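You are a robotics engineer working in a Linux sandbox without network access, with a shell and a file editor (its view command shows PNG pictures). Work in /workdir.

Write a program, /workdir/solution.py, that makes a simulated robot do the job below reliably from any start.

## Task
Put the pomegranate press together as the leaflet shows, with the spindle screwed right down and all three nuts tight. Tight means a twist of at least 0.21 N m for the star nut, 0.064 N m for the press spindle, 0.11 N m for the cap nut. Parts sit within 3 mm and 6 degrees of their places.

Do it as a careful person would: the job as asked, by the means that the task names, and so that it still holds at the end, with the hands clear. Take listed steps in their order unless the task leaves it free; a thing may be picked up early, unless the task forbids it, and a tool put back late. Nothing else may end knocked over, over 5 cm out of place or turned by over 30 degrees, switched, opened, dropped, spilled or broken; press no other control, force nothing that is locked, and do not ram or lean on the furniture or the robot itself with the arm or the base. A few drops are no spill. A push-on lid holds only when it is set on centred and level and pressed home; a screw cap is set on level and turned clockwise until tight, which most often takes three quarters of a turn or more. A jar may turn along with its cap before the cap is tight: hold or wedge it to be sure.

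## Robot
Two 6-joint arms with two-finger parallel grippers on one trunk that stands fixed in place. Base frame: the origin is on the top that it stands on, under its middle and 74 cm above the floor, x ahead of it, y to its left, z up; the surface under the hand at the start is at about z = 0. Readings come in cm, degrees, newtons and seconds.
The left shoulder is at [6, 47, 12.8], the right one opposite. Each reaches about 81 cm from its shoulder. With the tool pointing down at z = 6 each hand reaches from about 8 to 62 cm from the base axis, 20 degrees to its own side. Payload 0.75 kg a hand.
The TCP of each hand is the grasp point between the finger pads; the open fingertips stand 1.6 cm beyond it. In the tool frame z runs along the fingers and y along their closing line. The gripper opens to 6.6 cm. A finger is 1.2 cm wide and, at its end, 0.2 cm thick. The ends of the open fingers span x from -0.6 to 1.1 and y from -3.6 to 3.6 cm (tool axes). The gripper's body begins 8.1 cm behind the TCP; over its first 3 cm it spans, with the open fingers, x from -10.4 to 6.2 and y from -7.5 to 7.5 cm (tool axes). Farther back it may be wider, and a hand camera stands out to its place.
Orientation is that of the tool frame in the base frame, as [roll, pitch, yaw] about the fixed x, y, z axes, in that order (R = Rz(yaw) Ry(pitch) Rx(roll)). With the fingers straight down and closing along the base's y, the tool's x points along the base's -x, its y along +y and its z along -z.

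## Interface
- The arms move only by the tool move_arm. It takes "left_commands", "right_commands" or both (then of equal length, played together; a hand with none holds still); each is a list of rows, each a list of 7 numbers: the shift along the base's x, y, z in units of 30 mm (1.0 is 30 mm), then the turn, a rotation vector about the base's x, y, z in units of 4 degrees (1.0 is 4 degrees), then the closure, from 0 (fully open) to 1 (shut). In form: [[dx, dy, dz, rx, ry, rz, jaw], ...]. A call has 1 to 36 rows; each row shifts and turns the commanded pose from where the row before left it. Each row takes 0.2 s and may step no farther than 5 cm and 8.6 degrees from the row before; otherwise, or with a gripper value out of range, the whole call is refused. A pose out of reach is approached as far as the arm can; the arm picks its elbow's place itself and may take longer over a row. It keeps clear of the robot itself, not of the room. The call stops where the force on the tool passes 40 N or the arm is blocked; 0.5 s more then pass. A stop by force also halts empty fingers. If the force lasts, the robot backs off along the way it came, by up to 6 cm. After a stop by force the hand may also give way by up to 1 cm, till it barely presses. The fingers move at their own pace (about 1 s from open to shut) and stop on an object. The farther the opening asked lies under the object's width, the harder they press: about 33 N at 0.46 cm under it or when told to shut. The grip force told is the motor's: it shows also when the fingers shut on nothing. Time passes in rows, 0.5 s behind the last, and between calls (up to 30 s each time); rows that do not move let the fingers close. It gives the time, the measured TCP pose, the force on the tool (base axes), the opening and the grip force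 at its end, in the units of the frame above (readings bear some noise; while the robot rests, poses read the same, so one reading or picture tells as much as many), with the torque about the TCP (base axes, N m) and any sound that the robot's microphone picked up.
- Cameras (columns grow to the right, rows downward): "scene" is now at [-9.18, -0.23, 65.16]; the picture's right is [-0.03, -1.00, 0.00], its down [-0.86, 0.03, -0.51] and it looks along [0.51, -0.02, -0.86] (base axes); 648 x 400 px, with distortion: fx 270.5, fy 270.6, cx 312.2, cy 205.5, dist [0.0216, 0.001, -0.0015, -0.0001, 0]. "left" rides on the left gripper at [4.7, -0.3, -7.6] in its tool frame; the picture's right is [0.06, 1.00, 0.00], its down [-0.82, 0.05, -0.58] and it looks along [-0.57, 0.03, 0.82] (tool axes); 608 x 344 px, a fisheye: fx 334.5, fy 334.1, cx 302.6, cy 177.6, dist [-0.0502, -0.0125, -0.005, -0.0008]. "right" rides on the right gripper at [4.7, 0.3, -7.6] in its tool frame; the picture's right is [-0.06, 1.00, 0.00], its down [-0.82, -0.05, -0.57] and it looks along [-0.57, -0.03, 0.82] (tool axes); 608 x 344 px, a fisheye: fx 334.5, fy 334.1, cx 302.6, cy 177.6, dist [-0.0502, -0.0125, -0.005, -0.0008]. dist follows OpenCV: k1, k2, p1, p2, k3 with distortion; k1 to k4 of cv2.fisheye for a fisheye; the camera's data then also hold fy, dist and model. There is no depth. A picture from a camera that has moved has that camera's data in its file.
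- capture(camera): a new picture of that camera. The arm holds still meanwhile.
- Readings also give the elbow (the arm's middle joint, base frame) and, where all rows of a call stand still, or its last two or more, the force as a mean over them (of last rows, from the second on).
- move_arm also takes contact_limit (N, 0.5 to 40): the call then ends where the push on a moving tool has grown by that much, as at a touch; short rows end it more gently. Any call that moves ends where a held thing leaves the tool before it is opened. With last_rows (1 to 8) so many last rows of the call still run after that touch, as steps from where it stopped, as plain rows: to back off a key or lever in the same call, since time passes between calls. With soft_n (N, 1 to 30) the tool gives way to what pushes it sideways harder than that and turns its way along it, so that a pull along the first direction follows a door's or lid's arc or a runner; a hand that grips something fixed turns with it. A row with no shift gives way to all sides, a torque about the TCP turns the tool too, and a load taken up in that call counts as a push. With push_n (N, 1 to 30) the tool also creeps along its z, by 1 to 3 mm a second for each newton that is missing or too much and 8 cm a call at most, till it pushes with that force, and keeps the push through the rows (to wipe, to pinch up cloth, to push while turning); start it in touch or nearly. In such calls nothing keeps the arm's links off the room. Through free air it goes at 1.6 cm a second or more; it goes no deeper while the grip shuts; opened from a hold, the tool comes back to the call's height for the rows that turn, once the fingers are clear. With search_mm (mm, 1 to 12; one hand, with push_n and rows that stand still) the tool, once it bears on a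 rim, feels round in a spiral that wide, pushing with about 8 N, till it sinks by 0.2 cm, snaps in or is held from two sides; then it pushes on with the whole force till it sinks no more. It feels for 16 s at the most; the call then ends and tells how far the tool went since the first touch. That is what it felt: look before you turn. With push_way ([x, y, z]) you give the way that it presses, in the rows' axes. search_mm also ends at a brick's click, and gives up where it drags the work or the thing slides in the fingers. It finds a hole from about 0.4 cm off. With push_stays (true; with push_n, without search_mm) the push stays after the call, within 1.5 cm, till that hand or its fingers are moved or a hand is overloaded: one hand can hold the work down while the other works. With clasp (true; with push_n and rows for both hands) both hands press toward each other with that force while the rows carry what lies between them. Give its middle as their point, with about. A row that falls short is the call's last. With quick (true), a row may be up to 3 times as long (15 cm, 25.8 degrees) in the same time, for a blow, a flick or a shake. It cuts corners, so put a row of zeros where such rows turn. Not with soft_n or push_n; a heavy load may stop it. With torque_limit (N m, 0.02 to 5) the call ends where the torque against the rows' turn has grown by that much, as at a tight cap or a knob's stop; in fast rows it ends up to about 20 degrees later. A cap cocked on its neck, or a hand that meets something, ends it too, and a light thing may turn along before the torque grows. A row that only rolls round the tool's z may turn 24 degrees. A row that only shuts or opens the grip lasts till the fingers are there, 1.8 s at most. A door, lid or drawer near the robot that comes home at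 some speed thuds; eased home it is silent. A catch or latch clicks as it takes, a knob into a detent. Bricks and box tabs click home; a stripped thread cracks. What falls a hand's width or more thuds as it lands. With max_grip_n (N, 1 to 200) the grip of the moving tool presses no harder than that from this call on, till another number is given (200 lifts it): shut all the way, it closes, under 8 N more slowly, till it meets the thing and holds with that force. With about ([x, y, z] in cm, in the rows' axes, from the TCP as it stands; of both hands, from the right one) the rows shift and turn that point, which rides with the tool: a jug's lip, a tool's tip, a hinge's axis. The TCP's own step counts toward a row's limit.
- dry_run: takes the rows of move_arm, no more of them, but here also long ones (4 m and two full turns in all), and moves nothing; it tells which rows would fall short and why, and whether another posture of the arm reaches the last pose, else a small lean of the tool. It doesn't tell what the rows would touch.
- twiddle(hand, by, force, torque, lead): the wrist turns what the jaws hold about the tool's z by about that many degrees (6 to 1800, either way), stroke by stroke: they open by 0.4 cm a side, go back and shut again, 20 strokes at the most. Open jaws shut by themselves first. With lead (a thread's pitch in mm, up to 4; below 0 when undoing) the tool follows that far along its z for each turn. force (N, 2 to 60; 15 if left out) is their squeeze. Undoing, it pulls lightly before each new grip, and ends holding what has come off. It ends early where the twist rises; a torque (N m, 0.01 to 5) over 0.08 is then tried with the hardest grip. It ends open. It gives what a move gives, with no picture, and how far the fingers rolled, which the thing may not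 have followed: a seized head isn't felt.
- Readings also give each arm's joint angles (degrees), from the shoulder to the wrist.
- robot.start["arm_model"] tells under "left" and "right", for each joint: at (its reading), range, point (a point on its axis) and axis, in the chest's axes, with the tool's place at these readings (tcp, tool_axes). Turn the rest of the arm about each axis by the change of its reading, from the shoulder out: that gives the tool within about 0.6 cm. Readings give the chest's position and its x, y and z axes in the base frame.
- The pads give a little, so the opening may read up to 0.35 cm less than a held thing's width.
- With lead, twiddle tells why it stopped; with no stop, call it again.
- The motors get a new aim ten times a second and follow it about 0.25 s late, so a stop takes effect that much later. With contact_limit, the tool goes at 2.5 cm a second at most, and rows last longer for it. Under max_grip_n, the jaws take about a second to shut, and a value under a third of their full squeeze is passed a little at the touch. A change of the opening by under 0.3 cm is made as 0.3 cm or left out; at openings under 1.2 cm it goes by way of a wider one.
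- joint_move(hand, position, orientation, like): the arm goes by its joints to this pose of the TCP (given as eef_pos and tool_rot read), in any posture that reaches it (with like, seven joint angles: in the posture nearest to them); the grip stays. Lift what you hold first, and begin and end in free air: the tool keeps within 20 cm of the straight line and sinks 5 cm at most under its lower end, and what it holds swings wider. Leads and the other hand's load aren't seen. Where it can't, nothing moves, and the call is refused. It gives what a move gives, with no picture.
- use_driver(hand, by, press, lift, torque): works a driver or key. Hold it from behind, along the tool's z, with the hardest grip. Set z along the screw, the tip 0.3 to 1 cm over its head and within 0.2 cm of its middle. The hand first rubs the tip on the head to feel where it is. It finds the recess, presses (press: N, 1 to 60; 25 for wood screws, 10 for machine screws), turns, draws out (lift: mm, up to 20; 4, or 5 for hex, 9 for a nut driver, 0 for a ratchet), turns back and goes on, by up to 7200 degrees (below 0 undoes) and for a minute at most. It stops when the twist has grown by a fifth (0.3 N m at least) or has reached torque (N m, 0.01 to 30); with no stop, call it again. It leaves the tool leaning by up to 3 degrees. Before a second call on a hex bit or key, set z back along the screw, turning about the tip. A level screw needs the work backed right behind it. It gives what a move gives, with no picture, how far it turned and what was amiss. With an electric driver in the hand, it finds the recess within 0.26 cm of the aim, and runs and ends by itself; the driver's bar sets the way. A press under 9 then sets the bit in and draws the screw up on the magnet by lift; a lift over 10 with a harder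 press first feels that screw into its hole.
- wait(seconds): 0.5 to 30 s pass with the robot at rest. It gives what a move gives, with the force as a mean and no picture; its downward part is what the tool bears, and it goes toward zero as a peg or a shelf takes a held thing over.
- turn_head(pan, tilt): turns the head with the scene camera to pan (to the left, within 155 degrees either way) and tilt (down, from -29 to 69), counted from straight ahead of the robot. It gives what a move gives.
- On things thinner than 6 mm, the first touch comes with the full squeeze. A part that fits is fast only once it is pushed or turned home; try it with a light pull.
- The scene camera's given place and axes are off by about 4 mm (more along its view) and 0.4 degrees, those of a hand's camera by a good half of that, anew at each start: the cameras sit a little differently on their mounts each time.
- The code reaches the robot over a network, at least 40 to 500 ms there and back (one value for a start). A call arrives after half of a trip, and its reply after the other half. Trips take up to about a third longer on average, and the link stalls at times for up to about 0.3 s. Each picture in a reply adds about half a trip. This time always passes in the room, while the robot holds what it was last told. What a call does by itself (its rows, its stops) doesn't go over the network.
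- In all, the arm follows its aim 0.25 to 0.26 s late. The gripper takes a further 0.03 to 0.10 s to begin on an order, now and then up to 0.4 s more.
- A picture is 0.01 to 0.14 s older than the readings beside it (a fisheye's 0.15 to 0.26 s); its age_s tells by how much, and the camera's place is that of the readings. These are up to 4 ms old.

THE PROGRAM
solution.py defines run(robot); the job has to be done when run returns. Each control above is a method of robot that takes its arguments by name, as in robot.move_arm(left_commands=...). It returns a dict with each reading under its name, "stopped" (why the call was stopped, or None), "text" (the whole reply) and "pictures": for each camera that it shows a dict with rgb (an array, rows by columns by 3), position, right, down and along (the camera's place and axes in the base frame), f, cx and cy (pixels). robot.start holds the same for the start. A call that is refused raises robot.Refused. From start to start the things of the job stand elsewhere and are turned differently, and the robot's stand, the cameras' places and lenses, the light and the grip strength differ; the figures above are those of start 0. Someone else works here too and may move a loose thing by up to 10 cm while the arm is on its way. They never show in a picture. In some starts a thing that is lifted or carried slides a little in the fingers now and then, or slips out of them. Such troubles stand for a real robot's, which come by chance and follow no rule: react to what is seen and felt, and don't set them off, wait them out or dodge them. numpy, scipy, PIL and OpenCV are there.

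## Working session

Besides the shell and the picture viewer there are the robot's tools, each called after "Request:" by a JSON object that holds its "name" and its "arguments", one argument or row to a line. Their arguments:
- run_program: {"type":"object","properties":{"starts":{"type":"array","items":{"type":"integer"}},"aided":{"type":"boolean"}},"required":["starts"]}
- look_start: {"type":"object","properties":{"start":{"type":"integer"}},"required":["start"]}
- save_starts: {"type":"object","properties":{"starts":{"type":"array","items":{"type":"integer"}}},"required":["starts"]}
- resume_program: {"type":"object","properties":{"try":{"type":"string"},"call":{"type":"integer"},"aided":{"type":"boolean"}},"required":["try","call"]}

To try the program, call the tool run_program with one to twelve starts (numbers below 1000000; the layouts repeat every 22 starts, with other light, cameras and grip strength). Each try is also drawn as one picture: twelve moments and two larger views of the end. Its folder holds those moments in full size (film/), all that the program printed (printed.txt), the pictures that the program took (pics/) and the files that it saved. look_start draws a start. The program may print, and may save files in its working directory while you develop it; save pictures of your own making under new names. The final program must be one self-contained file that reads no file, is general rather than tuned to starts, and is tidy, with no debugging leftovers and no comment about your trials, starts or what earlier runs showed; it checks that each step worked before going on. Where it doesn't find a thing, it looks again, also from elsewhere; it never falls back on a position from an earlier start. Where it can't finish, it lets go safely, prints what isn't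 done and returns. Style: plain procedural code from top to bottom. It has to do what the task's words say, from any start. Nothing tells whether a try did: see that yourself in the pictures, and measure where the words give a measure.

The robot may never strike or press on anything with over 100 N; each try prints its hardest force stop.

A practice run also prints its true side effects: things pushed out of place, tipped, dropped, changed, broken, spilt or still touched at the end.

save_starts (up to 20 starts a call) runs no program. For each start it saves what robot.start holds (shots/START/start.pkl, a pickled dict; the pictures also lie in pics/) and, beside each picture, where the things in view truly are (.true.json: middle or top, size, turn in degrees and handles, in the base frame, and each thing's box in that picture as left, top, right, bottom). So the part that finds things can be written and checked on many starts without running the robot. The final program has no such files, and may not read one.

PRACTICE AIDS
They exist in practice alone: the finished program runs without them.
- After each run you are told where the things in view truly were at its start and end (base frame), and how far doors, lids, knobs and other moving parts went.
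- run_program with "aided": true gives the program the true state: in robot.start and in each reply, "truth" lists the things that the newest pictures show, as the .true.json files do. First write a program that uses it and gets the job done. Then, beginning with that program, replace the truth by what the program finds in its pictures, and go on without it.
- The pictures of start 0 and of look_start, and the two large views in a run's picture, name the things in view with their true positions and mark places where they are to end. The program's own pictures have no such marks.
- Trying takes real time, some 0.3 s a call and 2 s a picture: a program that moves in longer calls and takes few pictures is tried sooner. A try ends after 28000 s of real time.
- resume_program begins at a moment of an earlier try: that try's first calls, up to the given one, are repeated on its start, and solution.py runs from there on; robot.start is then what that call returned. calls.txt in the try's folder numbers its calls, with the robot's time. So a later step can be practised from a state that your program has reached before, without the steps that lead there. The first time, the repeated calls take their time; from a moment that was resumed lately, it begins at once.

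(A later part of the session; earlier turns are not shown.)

```bash
cd /workdir && cat src/g_move.py src/l_move.py src/c_arm.py
```

```text
from f_room import *
# ---------------------------------------------------------------- moving the arms

FULL_GAP = 6.6
JOINT_PLAY = np.array([0.1, 1.0, 0.4, 0.13, 0.18, 0.16])
BEARS_WEIGHT = np.array([0, 1, 1, 0, 0, 0])
MISS_WEIGHTS = np.array([1, 1, 0.3, 0.02, 0.02, 0.1])


class Trouble(Exception):
    """A step did not work; the job goes on by trying it afresh."""


def new_arm(start, side):
    T = read_pose(start, side)
    told = inv(T) @ camera_pose(start["pictures"][side])
    return Record(side=side, q=inverse(side, T), aim=T, aim_known=False, jaw=0.0, gap=start[side + "_finger_gap"],
                  errors=np.zeros(12), told_mount=told, mount=told, calibrated=False, sag=np.array([0, 0.8, 0.3, 0, 0, 0]),
                  play=JOINT_PLAY.copy(), load=None, load_gap=0.0, hand=frame(T))


def is_keyed(thing):
    return thing.kind in ("pan", "bar")


def turn_on_seat(thing):
    turn = yaw_of(inv(thing.holder.T) @ world(thing))
    return round(turn / thing.spec.turn) * thing.spec.turn if is_keyed(thing) else turn


def put_on_seat(thing):
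    thing.T, thing.parent = raised(flat(*thing.seat, turn_on_seat(thing)), thing.spec.slack), thing.holder


def command(job, name, **arguments):
    """Calls the robot and takes over its readings."""
    try:
        job.reply = getattr(job.robot, name)(**arguments)
    except job.robot.Refused as refusal:
        raise Trouble(f"{name} was refused: {refusal}")
    for side, arm in job.arms.items():
        q = inverse(side, read_pose(job.reply, side))
        arm.q = arm.q if q is None else q
        arm.gap = job.reply[side + "_finger_gap"]
        arm.hand.T = hand_pose(arm)
    for arm in job.arms.values():
        if arm.load is not None and (arm.gap < 0.5 * arm.load_gap or "left the tool" in (job.reply["stopped"] or "")):
            raise lose_load(arm)
    return job.reply


def lose_load(arm):
    """A part that slips out over its seat is looked for there first."""
    thing, arm.load = arm.load, None
    on_base = inv(thing.holder.T) @ world(thing)
    if norm(on_base[:2, 3] - thing.seat[:2]) < 0.8:
        put_on_seat(thing)
    else:
        thing.T, thing.parent, thing.seen = flat(*world(thing)[:2, 3]), None, False
    lose_aim(arm)
    return Trouble(f"the {thing.name} slipped out of the fingers")


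def lose_aim(arm):
    """The robot has chosen its commanded pose itself; it lies near the pose that was reached."""
    arm.aim, arm.aim_known = forward(arm.side, arm.q - np.maximum(arm.sag - arm.play, 0) * BEARS_WEIGHT), False


def regain_aim(job, arm):
    """Gives the arm a known commanded pose again. Only in free air."""
    aim = forward(arm.side, np.clip(arm.q - arm.sag * BEARS_WEIGHT, JOINT_LOW, JOINT_HIGH))
    angles = Rotation.from_matrix(aim[:3, :3]).as_euler("xyz", degrees=True)
    try:
        command(job, "joint_move", hand=arm.side, position=aim[:3, 3].tolist(), orientation=angles.tolist(),
                like=job.reply[arm.side + "_joint angles"])
    except Trouble:
        return
    arm.aim, arm.aim_known, arm.sag = aim, True, arm.sag * BEARS_WEIGHT


def play(job, arm, rows, **options):
    """False if the robot stopped or fell short."""
    for k in range(0, len(rows), 36):
        reply = command(job, "move_arm", **{arm.side + "_commands": rows[k:k + 36]}, **options)
        if reply["stopped"] or "short" in reply["text"]:
            lose_aim(arm)
            return False
    return True


def send(job, arm, poses, **options):
    """Plays these commanded poses."""
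    rows = []
    for T in poses:
        shift, turn = (T - arm.aim)[:3, 3], rotvec(T @ inv(arm.aim))
        parts = int(max(norm(shift) / 4.8, norm(turn) / 8.3)) + 1
        rows += [[*map(float, np.r_[shift / 3, turn / 4] / parts), float(arm.jaw)]] * parts
        arm.aim = T
    return play(job, arm, rows, **options)


def roll(job, arm, degrees, rate=23.0, **options):
    """Turns the tool about its own axis, by so many degrees a row at the most. Above zero screws in."""
    count = int(abs(degrees) / (rate if arm.aim_known else min(rate, 8.3))) + 1
    row = [0.0, 0.0, 0.0, *map(float, arm.aim[:3, 2] * degrees / count / 4), float(arm.jaw)]
    arm.aim = arm.aim @ spin(degrees)
    return play(job, arm, [row] * count, **options)


def follow(job, arm, path, free=True, **options):
    """Drives through the motor angles, aiming beyond them by what each joint's friction holds back."""
    ways = [np.zeros(6)]
    for step in np.diff([arm.q] + path, axis=0):
        ways.append(np.clip(ways[-1] + step / 0.04, -1, 1))
    aims = [q - arm.sag + way * arm.play for q, way in zip([arm.q] + path, [ways[1], *ways[1:]])]
    aims += [aims[-1]] * 2 + [path[-1] - arm.sag] * free
    done = send(job, arm, [forward(arm.side, q) for q in aims], **options)
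    if done and free:
        surprise = (arm.q - path[-1]) * (np.abs(ways[-1]) == 1)
        arm.sag += surprise * np.maximum(0.6 * BEARS_WEIGHT, 0.1 if arm.aim_known else 0.5)
        arm.play = np.clip(arm.play - surprise * ways[-1] * (0.05 + 0.15 * BEARS_WEIGHT), 0.4 * JOINT_PLAY, 2.5 * JOINT_PLAY)
    return done


def relax(job, arm):
    """Aims at the middle of the joints' play, so that the arm neither presses nor creeps."""
    send(job, arm, [forward(arm.side, arm.q - arm.sag)])


def miss(arm, goal, point=(0, 0, 0), q=None):
    now = true_pose(arm, arm.q if q is None else q)
    return np.r_[apply(goal, point) - apply(now, point), rotvec(goal @ inv(now))]


def fine_step(arm, goal, point):
    """The turns of the shoulder and the wrist that bring a point of the tool to its place nearby.

    The friction of the waist and the elbow would throw the point sideways, so they rest."""
    fine, step = [1, 3, 4, 5], np.zeros(6)
    for _ in range(2):
        error = miss(arm, goal, point, arm.q + step)
        J = np.array([error - miss(arm, goal, point, arm.q + step + np.eye(6)[j] * 0.1) for j in fine]) / 0.1
        step[fine] += np.linalg.lstsq(J.T * MISS_WEIGHTS[:, None], error * MISS_WEIGHTS, rcond=0.02)[0]
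    return step


def settle(job, arm, goal, point=(0, 0, 0), tolerance=0.05):
    """Brings a point of the tool to its place."""
    for attempt in range(7):
        error = miss(arm, goal, point)
        if norm(error * MISS_WEIGHTS) < tolerance * max(1, 0.35 * attempt):
            return True
        if norm(error[:2]) > 0.3 or abs(error[2]) > 0.6 or norm(error[3:5]) > 0.8:
            q = motor_angles(arm, goal)
        else:
            step = fine_step(arm, goal, point)
            q = arm.q + np.clip(step, -1, 1) * (np.abs(step) > (0, 0.1, 0, 0.05, 0.05, 0.15))
        if q is None or not follow(job, arm, [q]):
            break
    return False


def slide(job, arm, goal, step=1.0, **options):
    """A straight move of the tool."""
    path = line_path(arm, hand_pose(arm), goal, step)
    if path is None:
        raise Trouble("a straight move is out of reach")
    return follow(job, arm, path, **options)


def travel(job, arm, goal, ignore=()):
    """A move through free air, round whatever is in the way."""
    for _ in range(3):
        room = surroundings(job, arm, ignore)
        drifted = not arm.aim_known or norm(arm.sag * (1 - BEARS_WEIGHT)) > 0.3
        if drifted and clearance(room, hand_pose(arm)) > 2.0:
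            regain_aim(job, arm)
        margins = (1.8, 0.9) if arm.calibrated else (3.5, 2.5)
        path = plan(arm, room, goal, margins[0]) or plan(arm, room, goal, margins[1])
        if path is None:
            break
        if follow(job, arm, path):
            return
    raise Trouble("no free way to a pose")


def approach(job, arm, goal, ignore=()):
    """A straight move where that is free, else one round what is in the way."""
    room, path = surroundings(job, arm, ignore), line_path(arm, hand_pose(arm), goal)
    if path is not None and all(clearance(room, true_pose(arm, q)) > 0.4 for q in path):
        follow(job, arm, path)
    else:
        travel(job, arm, goal, ignore)


def rise(job, arm, height):
    """Lifts the tool straight up, as far as it reaches."""
    goal = raised(hand_pose(arm), height)
    while line_path(arm, hand_pose(arm), goal) is None and miss(arm, goal)[2] > 0.5:
        goal = raised(goal, -0.3)
    for _ in range(3):
        slide(job, arm, goal, 0.6)
        if miss(arm, goal)[2] < 0.4:
            break


def park(job, arm):
    sign = np.sign(SHOULDER[arm.side][1])
    goal = tool_pose((27, 54 * sign, 27), 18 * sign)
    if norm(miss(arm, goal)[:3]) > 3:
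        travel(job, arm, goal)


def set_gap(job, arm, gap, force=200):
    arm.jaw = float(np.clip(1 - gap / FULL_GAP, 0, 1))
    for _ in range(4):
        before = arm.gap
        send(job, arm, [arm.aim] * 2, max_grip_n=force)
        if abs(arm.gap - gap) < 0.12 or abs(arm.gap - before) < 0.03:
            break
from k_put import *
# ---------------------------------------------------------------- moving things on the table


def free_places(job, things, places, margin):
    """Those of the places (moves of the things) that keep this far from all else, with the room that is left."""
    others = [other for other in job.things.values() if other.seen and not any(other is thing for thing in things)
              and not any(other is arm.load for arm in job.arms.values())]
    posts = np.array(ROBOT_POSTS + job.clutter + [post for other in others for post in posts_of(other)])
    own = np.array([post for thing in things for post in posts_of(thing)])
    found = []
    for move in places:
        xy = apply(move, own[:, :3] * (1, 1, 0))[:, :2]
        gap = (norm(xy[:, None] - posts[:, :2]) - posts[:, 2] - own[:, 2:3]).min()
        gap = min(gap, (xy[:, 1] - own[:, 2]).min() - job.edge)
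        if gap > margin:
            found.append((gap, move))
    return found


def table_places(job, thing, arms):
    """Free places on the table for the part, those that suit these arms best first."""
    rest = LOOKS[thing.kind].rest if thing.lying else np.eye(4)
    model = frame(rest, shape=thing.shape)
    turns = range(0, 360, 30) if thing.lying or is_keyed(thing) else (0,)
    moves = [flat(x, y, 0, turn) for x in np.arange(10, 46, 1.5) for y in np.arange(-48, 19, 1.5) for turn in turns]
    strain = lambda T: max(abs(norm((T[:3, 3] - SHOULDER[arm.side])[:2]) - 36) - 3 * (arm.side == "left") for arm in arms)
    thing.seen = False
    places = free_places(job, [model], [move for move in moves if strain(move) < 30], 1.0)
    thing.seen = True
    places = [move @ rest for gap, move in sorted(places, key=lambda place: strain(place[1]) - 2.5 * min(place[0], 4))]
    return places[:12] + places[12:300:7]


def put_choice(job, arm, thing, grasp, place):
    """The best way to stand the part at a place with this grasp: (ease, the part's pose)."""
    room = surroundings(job, arm, [thing], thing.spec.opening, load=False)
    poses = [place @ spin(turn) for turn in range(0, 360, 360 if is_keyed(thing) else 15 if thing.lying else 30)]
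    return best_of([(ease(arm, room, [raised(T @ grasp, h) for h in (0, 3, 7)]), T) for T in poses])


def choose_handover(job, giver, thing, spec):
    """A pose for the giver to take the part, and a place on the table from which the right arm can put it on."""
    taker = job.arms["right"]
    leans = (90, -90, 70, -70, 110, -110, 130, -130, 50, -50) if thing.lying else (0, 10, 20, -10, 30, -20, 40, -30)
    picks = [(*best_of(pick_choices(job, giver, thing, spec, grasp_pose(spec, grip, lean), thing.T)), rank)
             for rank, lean in enumerate(leans) for grip in spec.grips]
    picks = sorted([(score * 0.9 ** rank, T) for score, T, rank in picks if score > 0], key=lambda pick: -pick[0])[:12]
    choices = []
    for place in table_places(job, thing, [giver, taker]) if picks else []:
        ways = [(min(score, put), T, there) for score, T in picks
                for put, there in [put_choice(job, giver, thing, inv(thing.T) @ T, place)]]
        score, T, there = best_of(ways)
        if score > 0:
            choices.append((min(score, choose_grasp(job, taker, thing, there)[0]), (spec, T, there)))
            if choices[-1][0] > 2.2 - 0.05 * len(choices):
                break
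    return best_of(choices)


def set_down(job, arm, place):
    """Stands the held part on the table at this pose and lets go of it."""
    thing = arm.load
    travel(job, arm, raised(place @ inv(in_hand(arm)), 4))
    measure_held(job, arm, hand_view(job, arm), 0.6)
    goal = place @ inv(in_hand(arm))
    settle(job, arm, raised(goal, 1.2), tolerance=0.3)
    slide(job, arm, raised(goal, -0.35), 0.3, free=False)
    relax(job, arm)
    thing.T, thing.parent, arm.load = shifted(place, (world(thing) - place)[:3, 3] * (1, 1, 0)), None, None
    set_gap(job, arm, thing.spec.opening)
    rise(job, arm, 3)


def base_strain(T):
    """By how much a base at T is too far off for the right arm to screw its parts on."""
    away = norm(apply(T, [(RODS[0], 0, 0), (RODS[1], 0, 0), (0, 0, 0)])[:, :2] - SHOULDER["right"][:2])
    return (away - (51.5, 51.5, 48.5)).max()


def towed(T, rod, pull):
    """The pose of a base at T once it is drawn by a rod. It swings round behind that rod like a trailer."""
    for step in [pull / 6] * 6:
        hitch = apply(T, (rod, 0, 0))
        lever = hitch - apply(T, (0, -2.5, 0))
        turn = np.degrees(np.cross(lever, step)[2] / (lever @ lever + 56))
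        T = pose(hitch + step) @ spin(turn) @ pose(-hitch) @ T
    return T


def choose_drag(job, arm):
    """A rod, a pose for the tool on it, and a pull that brings the base within easy reach."""
    base, drags = job.things["base"], []
    for rod, pull in itertools.product(RODS, lattice((-10, 4), (-10, 4), (0, 0), 1)):
        goal = towed(base.T, rod, pull)
        if base_strain(goal) < -0.7:
            for gap, move in free_places(job, with_parts(job, base), [goal @ inv(base.T)], 0.3):
                drags.append((norm((goal - base.T)[:3, 3]) + abs(yaw_of(move)) / 6 - min(gap, 2.5), rod, pull, move))
    room, far = surroundings(job, arm, gap=2.6), surroundings(job, arm, with_parts(job, base), 2.6)
    for _, rod, pull, move in sorted(drags, key=lambda drag: drag[0])[:25]:
        choices = []
        for (z, lean), azimuth in itertools.product(((9.5, 35), (9.5, -35), (11, 20), (13, 0)), range(0, 360, 15)):
            T = base.T @ grasp_pose(PARTS["tube"], (rod, 0, z, azimuth), lean)
            score = ease(arm, room, [raised(T, h) for h in (0, 4, 22 - z)])
            if score > 0 and ease(arm, far, [shifted(T, pull)]) > 0 and clearance(room, inv(move) @ shifted(T, pull)) > 0.3:
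                choices.append((score + abs(T[:3, 1] @ unit(pull)) - 0.2 * z, T))
        if choices:
            return rod, best_of(choices)[1], pull
    raise Trouble("the base can't be brought within reach")


def draw_base_near(job, arm):
    """Slides the base by one of its rods where it stands too far off."""
    base = job.things["base"]
    for _ in range(3):
        if base_strain(base.T) < 0:
            return
        rod, T, pull = choose_drag(job, arm)
        grasp = inv(base.T) @ T
        set_gap(job, arm, 2.6)
        travel(job, arm, raised(T, 22 - T[2, 3]))
        measure_base(job, arm, hand_view(job, arm), 0.7)
        T = base.T @ grasp
        slide(job, arm, T, 0.6)
        settle(job, arm, T, tolerance=0.15)
        set_gap(job, arm, 0)
        slide(job, arm, shifted(T, pull + 0.5 * unit(pull)), 0.2)
        relax(job, arm)
        print('  dragged', rod, pull, as_six(base.T)[[0, 1, 5]], end=' ')  #DBG
        base.T = towed(base.T, rod, (hand_pose(arm) - T)[:3, 3] * (1, 1, 0))
        set_gap(job, arm, 2.6)
        rise(job, arm, 22 - T[2, 3])
        print(as_six(base.T)[[0, 1, 5]], end=' ')  #DBG
        match = follow_base(job, hand_view(job, arm), 2.5, range(-20, 21, 4))
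        print(round(match, 2), as_six(base.T)[[0, 1, 5]], base_strain(base.T))  #DBG
        if match < 0.25:
            raise Trouble("the base is not where it was drawn")
from a_geo import *
# ---------------------------------------------------------------- arm geometry

UPPER_ARM, FOREARM, WRIST_TO_TCP, CRANK = 30.594, 30.0, 19.97, 11.25
SHOULDER = {"left": np.array([6.0, 47.0, 12.8]), "right": np.array([6.0, -47.0, 12.8])}
JOINT_LOW = np.array([-165.0, -98, 5, -120, 6, -170])
JOINT_HIGH = np.array([165.0, 66, 172, 120, 123.5, 170])
JOINT_MIDDLE = np.array([0.0, 0, 90, 0, 85, 0])


def nod(degrees):
    c, s = np.cos(np.radians(degrees)), np.sin(np.radians(degrees))
    return np.array([[c, 0, s, 0], [0, 1, 0, 0], [-s, 0, c, 0], [0, 0, 0, 1.0]])


def arm_links(side, q):
    """Frames of the upper arm, the forearm and the tool."""
    upper = pose(SHOULDER[side]) @ spin(q[0]) @ nod(q[1] + CRANK)
    fore = upper @ pose(UP * UPPER_ARM) @ nod(q[2] - CRANK)
    return upper, fore, fore @ pose(UP * FOREARM) @ spin(q[3]) @ nod(q[4]) @ spin(q[5]) @ pose(UP * WRIST_TO_TCP)


def forward(side, q):
    return arm_links(side, q)[2]


def inverse(side, T):
    """Joint angles with the elbow up, or None where the wrist does not reach."""
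    wrist = T[:3, 3] - T[:3, 2] * WRIST_TO_TCP - SHOULDER[side]
    cosine = (wrist @ wrist - UPPER_ARM ** 2 - FOREARM ** 2) / (2 * UPPER_ARM * FOREARM)
    if abs(cosine) > 1:
        return None
    bend = np.arccos(cosine)
    rise = np.arctan2(norm(wrist[:2]), wrist[2]) - np.arctan2(FOREARM * np.sin(bend), UPPER_ARM + FOREARM * cosine)
    waist, rise, bend = bearing(wrist), np.degrees(rise), np.degrees(bend)
    M = (spin(waist) @ nod(rise + bend)).T @ T
    return np.array([waist, rise - CRANK, bend + CRANK, bearing(M[:2, 2]), tilt_of(M), bearing((-M[2, 0], M[2, 1]))])


def within_limits(q, margin=0.0):
    return q is not None and bool(np.all(q > JOINT_LOW + margin) and np.all(q < JOINT_HIGH - margin))


def true_pose(arm, q):
    """Where the tool really is at these motor angles."""
    return forward(arm.side, q + arm.errors[:6] + arm.errors[6:] * (q - JOINT_MIDDLE) / 100)


def hand_pose(arm):
    return true_pose(arm, arm.q)


def motor_angles(arm, T):
    q = inverse(arm.side, T)
    if q is None:
        return None
    return JOINT_MIDDLE + (q - arm.errors[:6] - JOINT_MIDDLE) / (1 + arm.errors[6:] / 100)


def tool_pose(point, azimuth, lean=0.0):
    """Fingers down, camera facing the azimuth; a lean swings the fingertips that way."""
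    return flat(*point, azimuth) @ nod(180 - lean)


def read_pose(reply, side):
    return pose(reply[side + "_eef_pos"], Rotation.from_euler("xyz", reply[side + "_tool_rot"], degrees=True).as_matrix())
```

```bash
cd /workdir && cat src/h_look.py src/d_fit.py m4.py
```

```text
from g_move import *
from scipy.optimize import least_squares
# ---------------------------------------------------------------- measuring with the hand cameras

FINGER_OUTLINE = np.array([(-3.3, 0.88, -7.2), (-0.1, 0, 1.66), (0.9, 0, 1.7), (0.85, 0.25, 1.62), (1.76, 2.15, -2.85),
                           (2.54, 2.0, -4.29), (2.54, 2.6, -4.29), (3.2, 3.0, -5.6), (2.0, 5.0, -8.1), (0, 3, -9.5)])


def finger_shape(sign):
    shape = new_shape()
    for a, b, count in (((1.0, -0.009, 1.699), (-0.133, -0.02, 1.686), 6), ((-0.133, -0.02, 1.686), (-2.572, 0.661, -5), 24),
                        ((0.881, 0.323, 1.5), (1.682, 2.027, -2.5), 20), ((2.559, 1.6, -4.332), (2.559, 2.2, -4.332), 4)):
        add_line(shape, np.multiply(a, (1, sign, 1)), np.multiply(b, (1, sign, 1)), count)
    return shape


def finger_mask(lens, mount, gap):
    mask = np.zeros(lens.size[::-1], np.uint8)
    outline = np.linspace(FINGER_OUTLINE, np.roll(FINGER_OUTLINE, -1, 0), 8, endpoint=False, axis=1).reshape(-1, 3)
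    for sign in (-1, 1):
        pixels = project(lens, apply(inv(mount), (outline + (0, gap / 2, 0)) * (1, sign, 1)))
        cv2.fillPoly(mask, [np.round(pixels * 8).astype(np.int32)], 1, shift=3)
    return cv2.dilate(mask, np.ones((5, 5), np.uint8)).astype(np.float32)


def hand_view(job, arm):
    picture = job.robot.capture(camera=arm.side)["pictures"][arm.side]
    q = inverse(arm.side, camera_pose(picture) @ inv(arm.told_mount))
    arm.q = arm.q if q is None else q
    arm.hand.T = hand_pose(arm)
    view = make_view(picture, frame(arm.hand.T @ arm.mount))
    view.mask = finger_mask(view.lens, arm.mount, arm.gap)
    return view


def looking_at(arm, point, distance, azimuth, lean=0.0, bank=0.0):
    """The tool pose that shows the point between the fingers."""
    T = tool_pose((0, 0, 0), azimuth, lean) @ pose(R=rot((bank, 0, 0)))
    return shifted(T, point - apply(T @ arm.mount, (0, 0, distance)))


def bring_camera(job, arm, point, distance, like):
    """Travels to a free pose, turned much like the given one, from which the hand's camera shows the point."""
    room, across = surroundings(job, arm), unit(np.cross(point - SHOULDER[arm.side], UP))
    changes = itertools.product((0, -30, 30, -70, 70, -120, 120, 180), (0, 12, -12, 25, -25, 40), (0, 3, 7, 12))
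    for turn, lean, farther in sorted(changes, key=lambda change: np.abs(change) @ (0.1, 0.25, 0.7)):
        T = pose(R=rot(across * lean)) @ spin(turn) @ like
        T = shifted(T, point - apply(T @ arm.mount, (0, -1.5, distance + farther)))
        if within_limits(motor_angles(arm, T), 2) and tilt_of(T @ arm.mount) > 115 and clearance(room, T, 2) > 2 and plan(arm, room, T):
            return travel(job, arm, T)
    raise Trouble("the camera can't be brought over a place")


def calibrate_mount(job, arm):
    """Finds where the camera really sits from the edges of the fingers at several openings."""
    camera = frame(arm.told_mount, (0.17, 0.17, 0.3, 0.17, 0.17, 0.17))
    sights = []
    for gap in (3.0, 4.8, FULL_GAP):
        set_gap(job, arm, gap)
        relax(job, arm)
        view = make_view(job.robot.capture(camera=arm.side)["pictures"][arm.side], camera)
        sights.append((view, [frame(pose((0, sign * arm.gap / 2, 0)), shape=finger_shape(sign)) for sign in (-1, 1)], []))
    fit(sights, (25, 14, 8, 4, 2))
    arm.mount = camera.T


def shift_scores(view, edges, reach):
    """For each shift of the edges in the picture, how well they then lie on edges that run the same way."""
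    if not hasattr(view, "slopes"):
        clear = 1 if view.mask is None else 1 - view.mask[..., None]
        soft = 10 * view.light ** (0.5 / GAMMA)
        view.slopes = [cv2.Sobel(soft, -1, dx, 1 - dx) / 8 * clear for dx in (1, 0)]
    gx, gy = (cv2.copyMakeBorder(g, *[reach] * 4, cv2.BORDER_CONSTANT) for g in view.slopes)
    some = slice(None, None, len(edges.index) // 130 + 1)
    scores = []
    for (x, y), (a, b) in zip(np.round(edges.pixels[some]).astype(int), edges.normals[some]):
        X, Y = (g[y:y + 2 * reach + 1, x:x + 2 * reach + 1] for g in (gx, gy))
        strength = np.maximum(norm(X * a + Y * b) - norm(X * b - Y * a), 0)
        scores.append(strength / (strength + 6))
    return cv2.GaussianBlur(np.mean(scores, 0), (0, 0), 1.2)


def search(view, body, bodies, solids, radius, turns=(0,)):
    """Moves the frame that carries the bodies to where their edges match best, and refines it. Gives the match."""
    start, camera = body.T, world(view.camera)
    guesses = []
    for turn in turns:
        body.T = start @ spin(turn)
        found = [visible_edges(view, other, bodies + solids) for other in bodies]
        edges = Record(**{key: np.concatenate([getattr(e, key) for e in found]) for key in ("index", "pixels", "normals")})
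        if len(edges.index) < 10:
            continue
        middle = np.vstack([apply(world(e.body), e.points) for e in found]).mean(0)
        reach = int(min(radius * view.lens.f[0] / norm(middle - camera[:3, 3]), 60)) + 2
        scores = shift_scores(view, edges, reach)
        rows, columns = np.nonzero(scores == cv2.dilate(scores, np.ones((5, 5))))
        for k in np.argsort(-scores[rows, columns])[:3]:
            ray = camera[:3, :3] @ pixel_rays(view.lens, pixels_of(view, middle) + (columns[k] - reach, rows[k] - reach))[0]
            sight = middle - camera[:3, 3]
            shift = ray * (sight[2] / ray[2] if unit(sight)[2] < -0.5 else norm(sight)) - sight
            above = np.eye(4) if body.parent is None else world(body.parent)
            guesses.append((scores[rows[k], columns[k]], inv(above) @ shifted(world(body), shift)))
    guesses.sort(key=lambda guess: -guess[0])
    best = 0.0, start, None
    for score, T in guesses[:4]:
        if score > 0.7 * guesses[0][0]:
            body.T = T
            fit([(view, bodies, solids)], (6, 3, 2))
            best = max(best, (agreement(view, bodies, solids), body.T, body.covariance), key=lambda found: found[0])
    _, body.T, body.covariance = best
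    return best[0]


def solve_errors(arm, mark, sightings):
    """Joint offsets and gains, and the mark's place, that explain all sightings of it. Gives each one's misfit."""
    first = mark.T

    def misfits(x):
        arm.errors, mark.T = x[:12], first @ flat(x[12], x[13], 0, x[14])
        return np.array([weight @ as_six(inv(true_pose(arm, q) @ seen) @ mark.T) for q, seen, weight in sightings])

    spread = np.r_[0.7, 0.7, 0.7, 2, 2.5, 4, np.full(6, 0.8), 1, 1, 3]
    x = least_squares(lambda x: np.r_[misfits(x).ravel(), x / spread], np.zeros(15), loss="soft_l1", f_scale=1.5).x
    return norm(misfits(x))


def calibrate_arm(job, arm, mark, count):
    """Looks at a thing from well spread postures to learn how the tool's true pose differs from the read one."""
    set_gap(job, arm, FULL_GAP)
    room = surroundings(job, arm)
    large = mark.kind == "base"
    centre = apply(mark.T, (0, -2, 4) if large else (0, 0, 1))
    toward = bearing(centre - SHOULDER[arm.side])
    poses = [looking_at(arm, centre, distance, toward + azimuth, lean, bank) for distance in ((26, 32) if large else (21, 26))
             for azimuth in range(-120, 121, 30) for lean in (-10, 10, 30, 45) for bank in (-12, 12)]
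    poses = [(motor_angles(arm, T), T) for T in poses]
    poses = [(q, T) for q, T in poses if within_limits(q, 4) and abs(q[3]) < 50 and clearance(room, T, 3) > 4]
    sightings, visited = [], [arm.q]
    for _ in range(2 * count):
        if not poses or len(sightings) >= count:
            break
        spread = [min(norm((q - v) * (2, 2, 1, 2, 1, 0.5)) for v in visited) for q, _ in poses]
        q, T = poses.pop(int(np.argmax(spread)))
        try:
            travel(job, arm, T)
        except Trouble:
            continue
        visited.append(q)
        view = hand_view(job, arm)
        mark.T = flat(*mark.T[:2, 3], 0, yaw_of(mark.T))
        seen = frame(mark.T, (2, 2, 1, 3, 3, 6), shape=mark.shape)
        carried = [frame(thing.T, parent=seen, shape=thing.shape) for thing in job.things.values() if thing.parent is mark]
        first = len(sightings) < 2
        if search(view, seen, [seen] + carried, [], 4.5 if first else 2, range(-12, 13, 4) if first else (-2, 2)) > 0.3:
            doubt = 2 * seen.covariance + np.diag(np.square([0.1, 0.1, 0.1, 0.25, 0.25, 0.35]))
            sightings.append((arm.q, inv(arm.hand.T) @ seen.T, np.linalg.cholesky(np.linalg.inv(doubt)).T))
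            misfits = solve_errors(arm, mark, sightings)
    if len(sightings) < 3 or np.median(misfits) > 5:
        raise Trouble(f"the {mark.kind} was not seen well enough to calibrate the {arm.side} arm")
    arm.calibrated = True
    print('  calibrated', arm.side, misfits, arm.errors)  #DBG
from b_solid import *
# ---------------------------------------------------------------- fitting shapes to pictures

GAMMA = 2.2
FOCUS_RANGE = 5.5


def frame(T, sigma=(0, 0, 0, 0, 0, 0), parent=None, shape=None):
    """A rigid frame on its parent. A fit may move it by about sigma (cm and degrees, in its own axes)."""
    return Record(T=T.copy(), prior=T.copy(), sigma=np.array(sigma, float), parent=parent, shape=shape,
                  covariance=None)


def world(f):
    return f.T if f.parent is None else world(f.parent) @ f.T


def chain(f):
    return [] if f is None else [f] + chain(f.parent)


def make_view(picture, camera):
    """A picture prepared for edge search, taken from the frame camera."""
    rgb = picture["rgb"].astype(np.float32)
    light = cv2.GaussianBlur((rgb + 6) ** GAMMA, (0, 0), 0.7)
    return Record(lens=lens_of(picture), rgb=rgb, light=light, camera=camera, mask=None, focus=None)


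def pixels_of(view, points):
    return project(view.lens, apply(inv(world(view.camera)), points))


def unhidden(view, points, solids, slack=0.07):
    eye = world(view.camera)[:3, 3]
    rays = points - eye
    free = np.ones(len(points), bool)
    limit = 1 - slack / norm(rays)
    for solid in solids:
        back = inv(world(solid))
        free &= first_hit(solid.shape, apply(back, eye), rays @ back[:3, :3].T) > limit
    return free


def visible_edges(view, body, solids):
    """The edges of a body that this view shows: own points, pixels and normals in the picture.

    Where the view has a focus, edges count the less the farther they are from it."""
    T = world(body)
    points, tangents = edges_seen_from(body.shape, apply(inv(T), world(view.camera)[:3, 3]))
    placed = apply(T, points)
    pixels = pixels_of(view, placed)
    along = pixels_of(view, placed + 0.01 * tangents @ T[:3, :3].T) - pixels
    scale = view.lens.f[0] / norm(placed - world(view.camera)[:3, 3])
    keep = in_picture(view.lens, pixels) & (norm(along) > 0.0015 * scale)
    if view.mask is not None:
        keep &= sample(view.mask, pixels) < 0.05
    if view.focus is not None:
        keep &= (np.arange(len(points)) * 0.618 % 1) * norm(placed - view.focus) ** 2 < FOCUS_RANGE ** 2
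    index = np.flatnonzero(keep)
    index = index[unhidden(view, placed[index], solids)]
    return Record(view=view, body=body, index=index, points=points[index], pixels=pixels[index],
                  normals=unit(along[index])[:, ::-1] * (1, -1))


def edge_profiles(edges, reach):
    """Strength of the change in colour across each edge, at half-pixel steps along its normal."""
    steps = np.arange(-reach - 1, reach + 1.01, 0.5)
    n = edges.normals[:, None, None]
    grid = (edges.pixels[:, None, None] + n * steps[:, None, None]
            + n[..., ::-1] * (1, -1) * np.array([-1.2, 0, 1.2])[:, None])
    light = sample(edges.view.light, grid).mean(2)
    level = cv2.GaussianBlur(light, (41, 1), 7)[:, 1:-2] if reach > 4 else light.mean(1, keepdims=True)
    strength = norm((light[:, 3:] - light[:, :-3]) * level ** (0.5 / GAMMA - 1)) * 3.3 / GAMMA
    if edges.view.mask is not None:
        strength *= sample(edges.view.mask, grid[:, 1:-2, 1]) < 0.3
    return steps[:-3] + 0.75, strength


def find_edges(edges, reach):
    """Keeps the three best places along each normal where the picture has an edge."""
    steps, s = edge_profiles(edges, reach)
    left, mid, right = s[:, :-2], s[:, 1:-1], s[:, 2:]
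    peaks = np.where((mid > left) & (mid >= right), mid, 0)
    order = np.argsort(-peaks * np.exp(-0.5 * (steps[1:-1] / reach) ** 2), axis=1)[:, :3]
    offset = steps[1:-1] + 0.25 * (right - left) / np.maximum(2 * mid - left - right, 1e-3)
    edges.offsets = np.take_along_axis(offset, order, 1)
    strength = np.take_along_axis(peaks, order, 1)
    edges.trust = np.clip((strength - 1.5) / (strength + 7.0), 0, 1)


def edge_errors(edges, tolerance):
    """Distance of each model edge from the picture's edges (pixels), its weight and its gradient."""
    placed = apply(world(edges.body), edges.points)
    probes = pixels_of(edges.view, placed + 0.01 * np.r_[np.zeros((1, 3)), np.eye(3)][:, None])
    across = ((probes - edges.pixels) * edges.normals).sum(-1)
    errors = across[0][:, None] - edges.offsets
    weights = edges.trust / (1 + (errors / tolerance) ** 2) ** 2
    best = weights.argmax(1)[:, None]
    return (placed, np.take_along_axis(errors, best, 1)[:, 0], np.take_along_axis(weights, best, 1)[:, 0],
            (across[1:] - across[0]).T / 0.01)


def edge_jacobian(edges, placed, gradient, free):
    J = np.zeros((len(placed), 6 * len(free)))
    for k, f in enumerate(free):
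        sign = any(f is g for g in chain(edges.body)) - any(f is g for g in chain(edges.view.camera))
        if sign:
            T = world(f)
            J[:, 6 * k:6 * k + 3] = sign * gradient @ T[:3, :3]
            J[:, 6 * k + 3:6 * k + 6] = sign * np.radians(np.cross(placed - T[:3, 3], gradient) @ T[:3, :3])
    return J


def fit(sights, reaches=(8, 4, 2.5, 2)):
    """Moves the free frames until the bodies' edges lie on the pictures' edges.

    sights is a list of (view, bodies to match, other solids that may hide them).
    """
    free = []
    for view, bodies, _ in sights:
        for f in chain(view.camera) + [g for body in bodies for g in chain(body)]:
            if f.sigma.any() and not any(f is g for g in free):
                free.append(f)
    sigma = np.maximum(np.concatenate([f.sigma for f in free]), 1e-5)
    for reach in reaches:
        found = [visible_edges(view, body, bodies + others) for view, bodies, others in sights for body in bodies]
        found = [edges for edges in found if len(edges.index)]
        for edges in found:
            find_edges(edges, reach)
        for tolerance in reach * np.array([0.7, 0.5, 0.4]):
            H = np.diag(sigma ** -2.0)
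            pull = H @ np.concatenate([as_six(inv(f.prior) @ f.T) for f in free])
            for edges in found:
                placed, errors, weights, gradient = edge_errors(edges, tolerance)
                J = edge_jacobian(edges, placed, gradient, free)
                weighted = J.T * weights / tolerance ** 2
                H += weighted @ J
                pull += weighted @ errors
            for f, step in zip(free, np.linalg.solve(H, -pull).reshape(-1, 6)):
                f.T = f.T @ from_six(step)
    covariance = np.linalg.inv(H)
    for k, f in enumerate(free):
        f.covariance = covariance[6 * k:6 * k + 6, 6 * k:6 * k + 6]


def agreement(view, bodies, solids):
    """How well the bodies' visible edges lie on edges of the picture, from 0 to 1."""
    weights = [np.zeros(3)]
    for body in bodies:
        edges = visible_edges(view, body, bodies + solids)
        if len(edges.index):
            find_edges(edges, 2)
            weights.append(edge_errors(edges, 1.5)[2])
    return float(np.concatenate(weights).mean())
KINDS='cup catcher pan disc basket plunger tube bar washer star spindle grip cap'.split()
old_held=measure_held
def new_held(job,arm,view,known=9,S=0.12,WS=0.8,WN=0.75):
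    thing,hold=arm.load,arm.load.parent
    start,down,found=hold.T,-unit(in_hand(arm)[:3,2]*(1,0,1)),[]
    by_wall=thing.spec.width<1; loose=by_wall or thing.lying
    guesses=[(1,start)]+[(WS,shifted(start,down*s)) for s in (0.3,0.6,0.9,-0.3,-0.6)]
    guesses+=[(WN,start@nod(a)) for a in (4,-4,9,-9,15,-15)]*bool(loose or (known==9 and norm(rotvec(start))>0))
    spread=np.array((S,S*.7,0.2,1,0.7,20)) if not loose else np.array((0.15,0.12,0.2,2,3,5))
    for weight,T in guesses:
        for turn in (0,-3.5,3.5)[:3 if by_wall else 1]:
          for reaches in ((2,2),(6,3,2)):
            hold.prior=T; hold.T=T@spin(turn); hold.sigma=spread*(0.15 if len(reaches)==2 else 0.5)
            if len(reaches)==2: hold.prior=hold.T
            fit([(view,[thing],[])],reaches); match=agreement(view,[thing],[])
            found.append((match*weight*np.exp(-norm(as_six(inv(T)@hold.T)/spread)**2/16),match,hold.T))
        if best_of(found)[1]>0.85*known: break
    _,match,hold.T=best_of(found); hold.sigma=np.zeros(6)
    return match
search=_search
def both(f0,f1):
    def mode(j0,v0,job,v):
        a0,arm=j0.arms['right'],job.arms['right']; H=a0.load.parent.T.copy(); keep=arm.load.parent.T.copy()
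        m0=f0(j0,a0,v0); arm.load.parent.T=a0.load.parent.T.copy(); m1=f1(job,arm,v,m0)
        if not is_keyed(arm.load) and arm.load.kind!='spindle': measure_base(job,arm,v,0.25)
        return np.r_[m0,m1,as_six(inv(H)@arm.load.parent.T)]
    return mode
MODES=[both(lambda j,a,v:old_held(j,a,v,0.7),lambda j,a,v,m:old_held(j,a,v,0.25)),both(new_held,new_held),both(lambda j,a,v:new_held(j,a,v,S=0.05),lambda j,a,v,m:0)]
```

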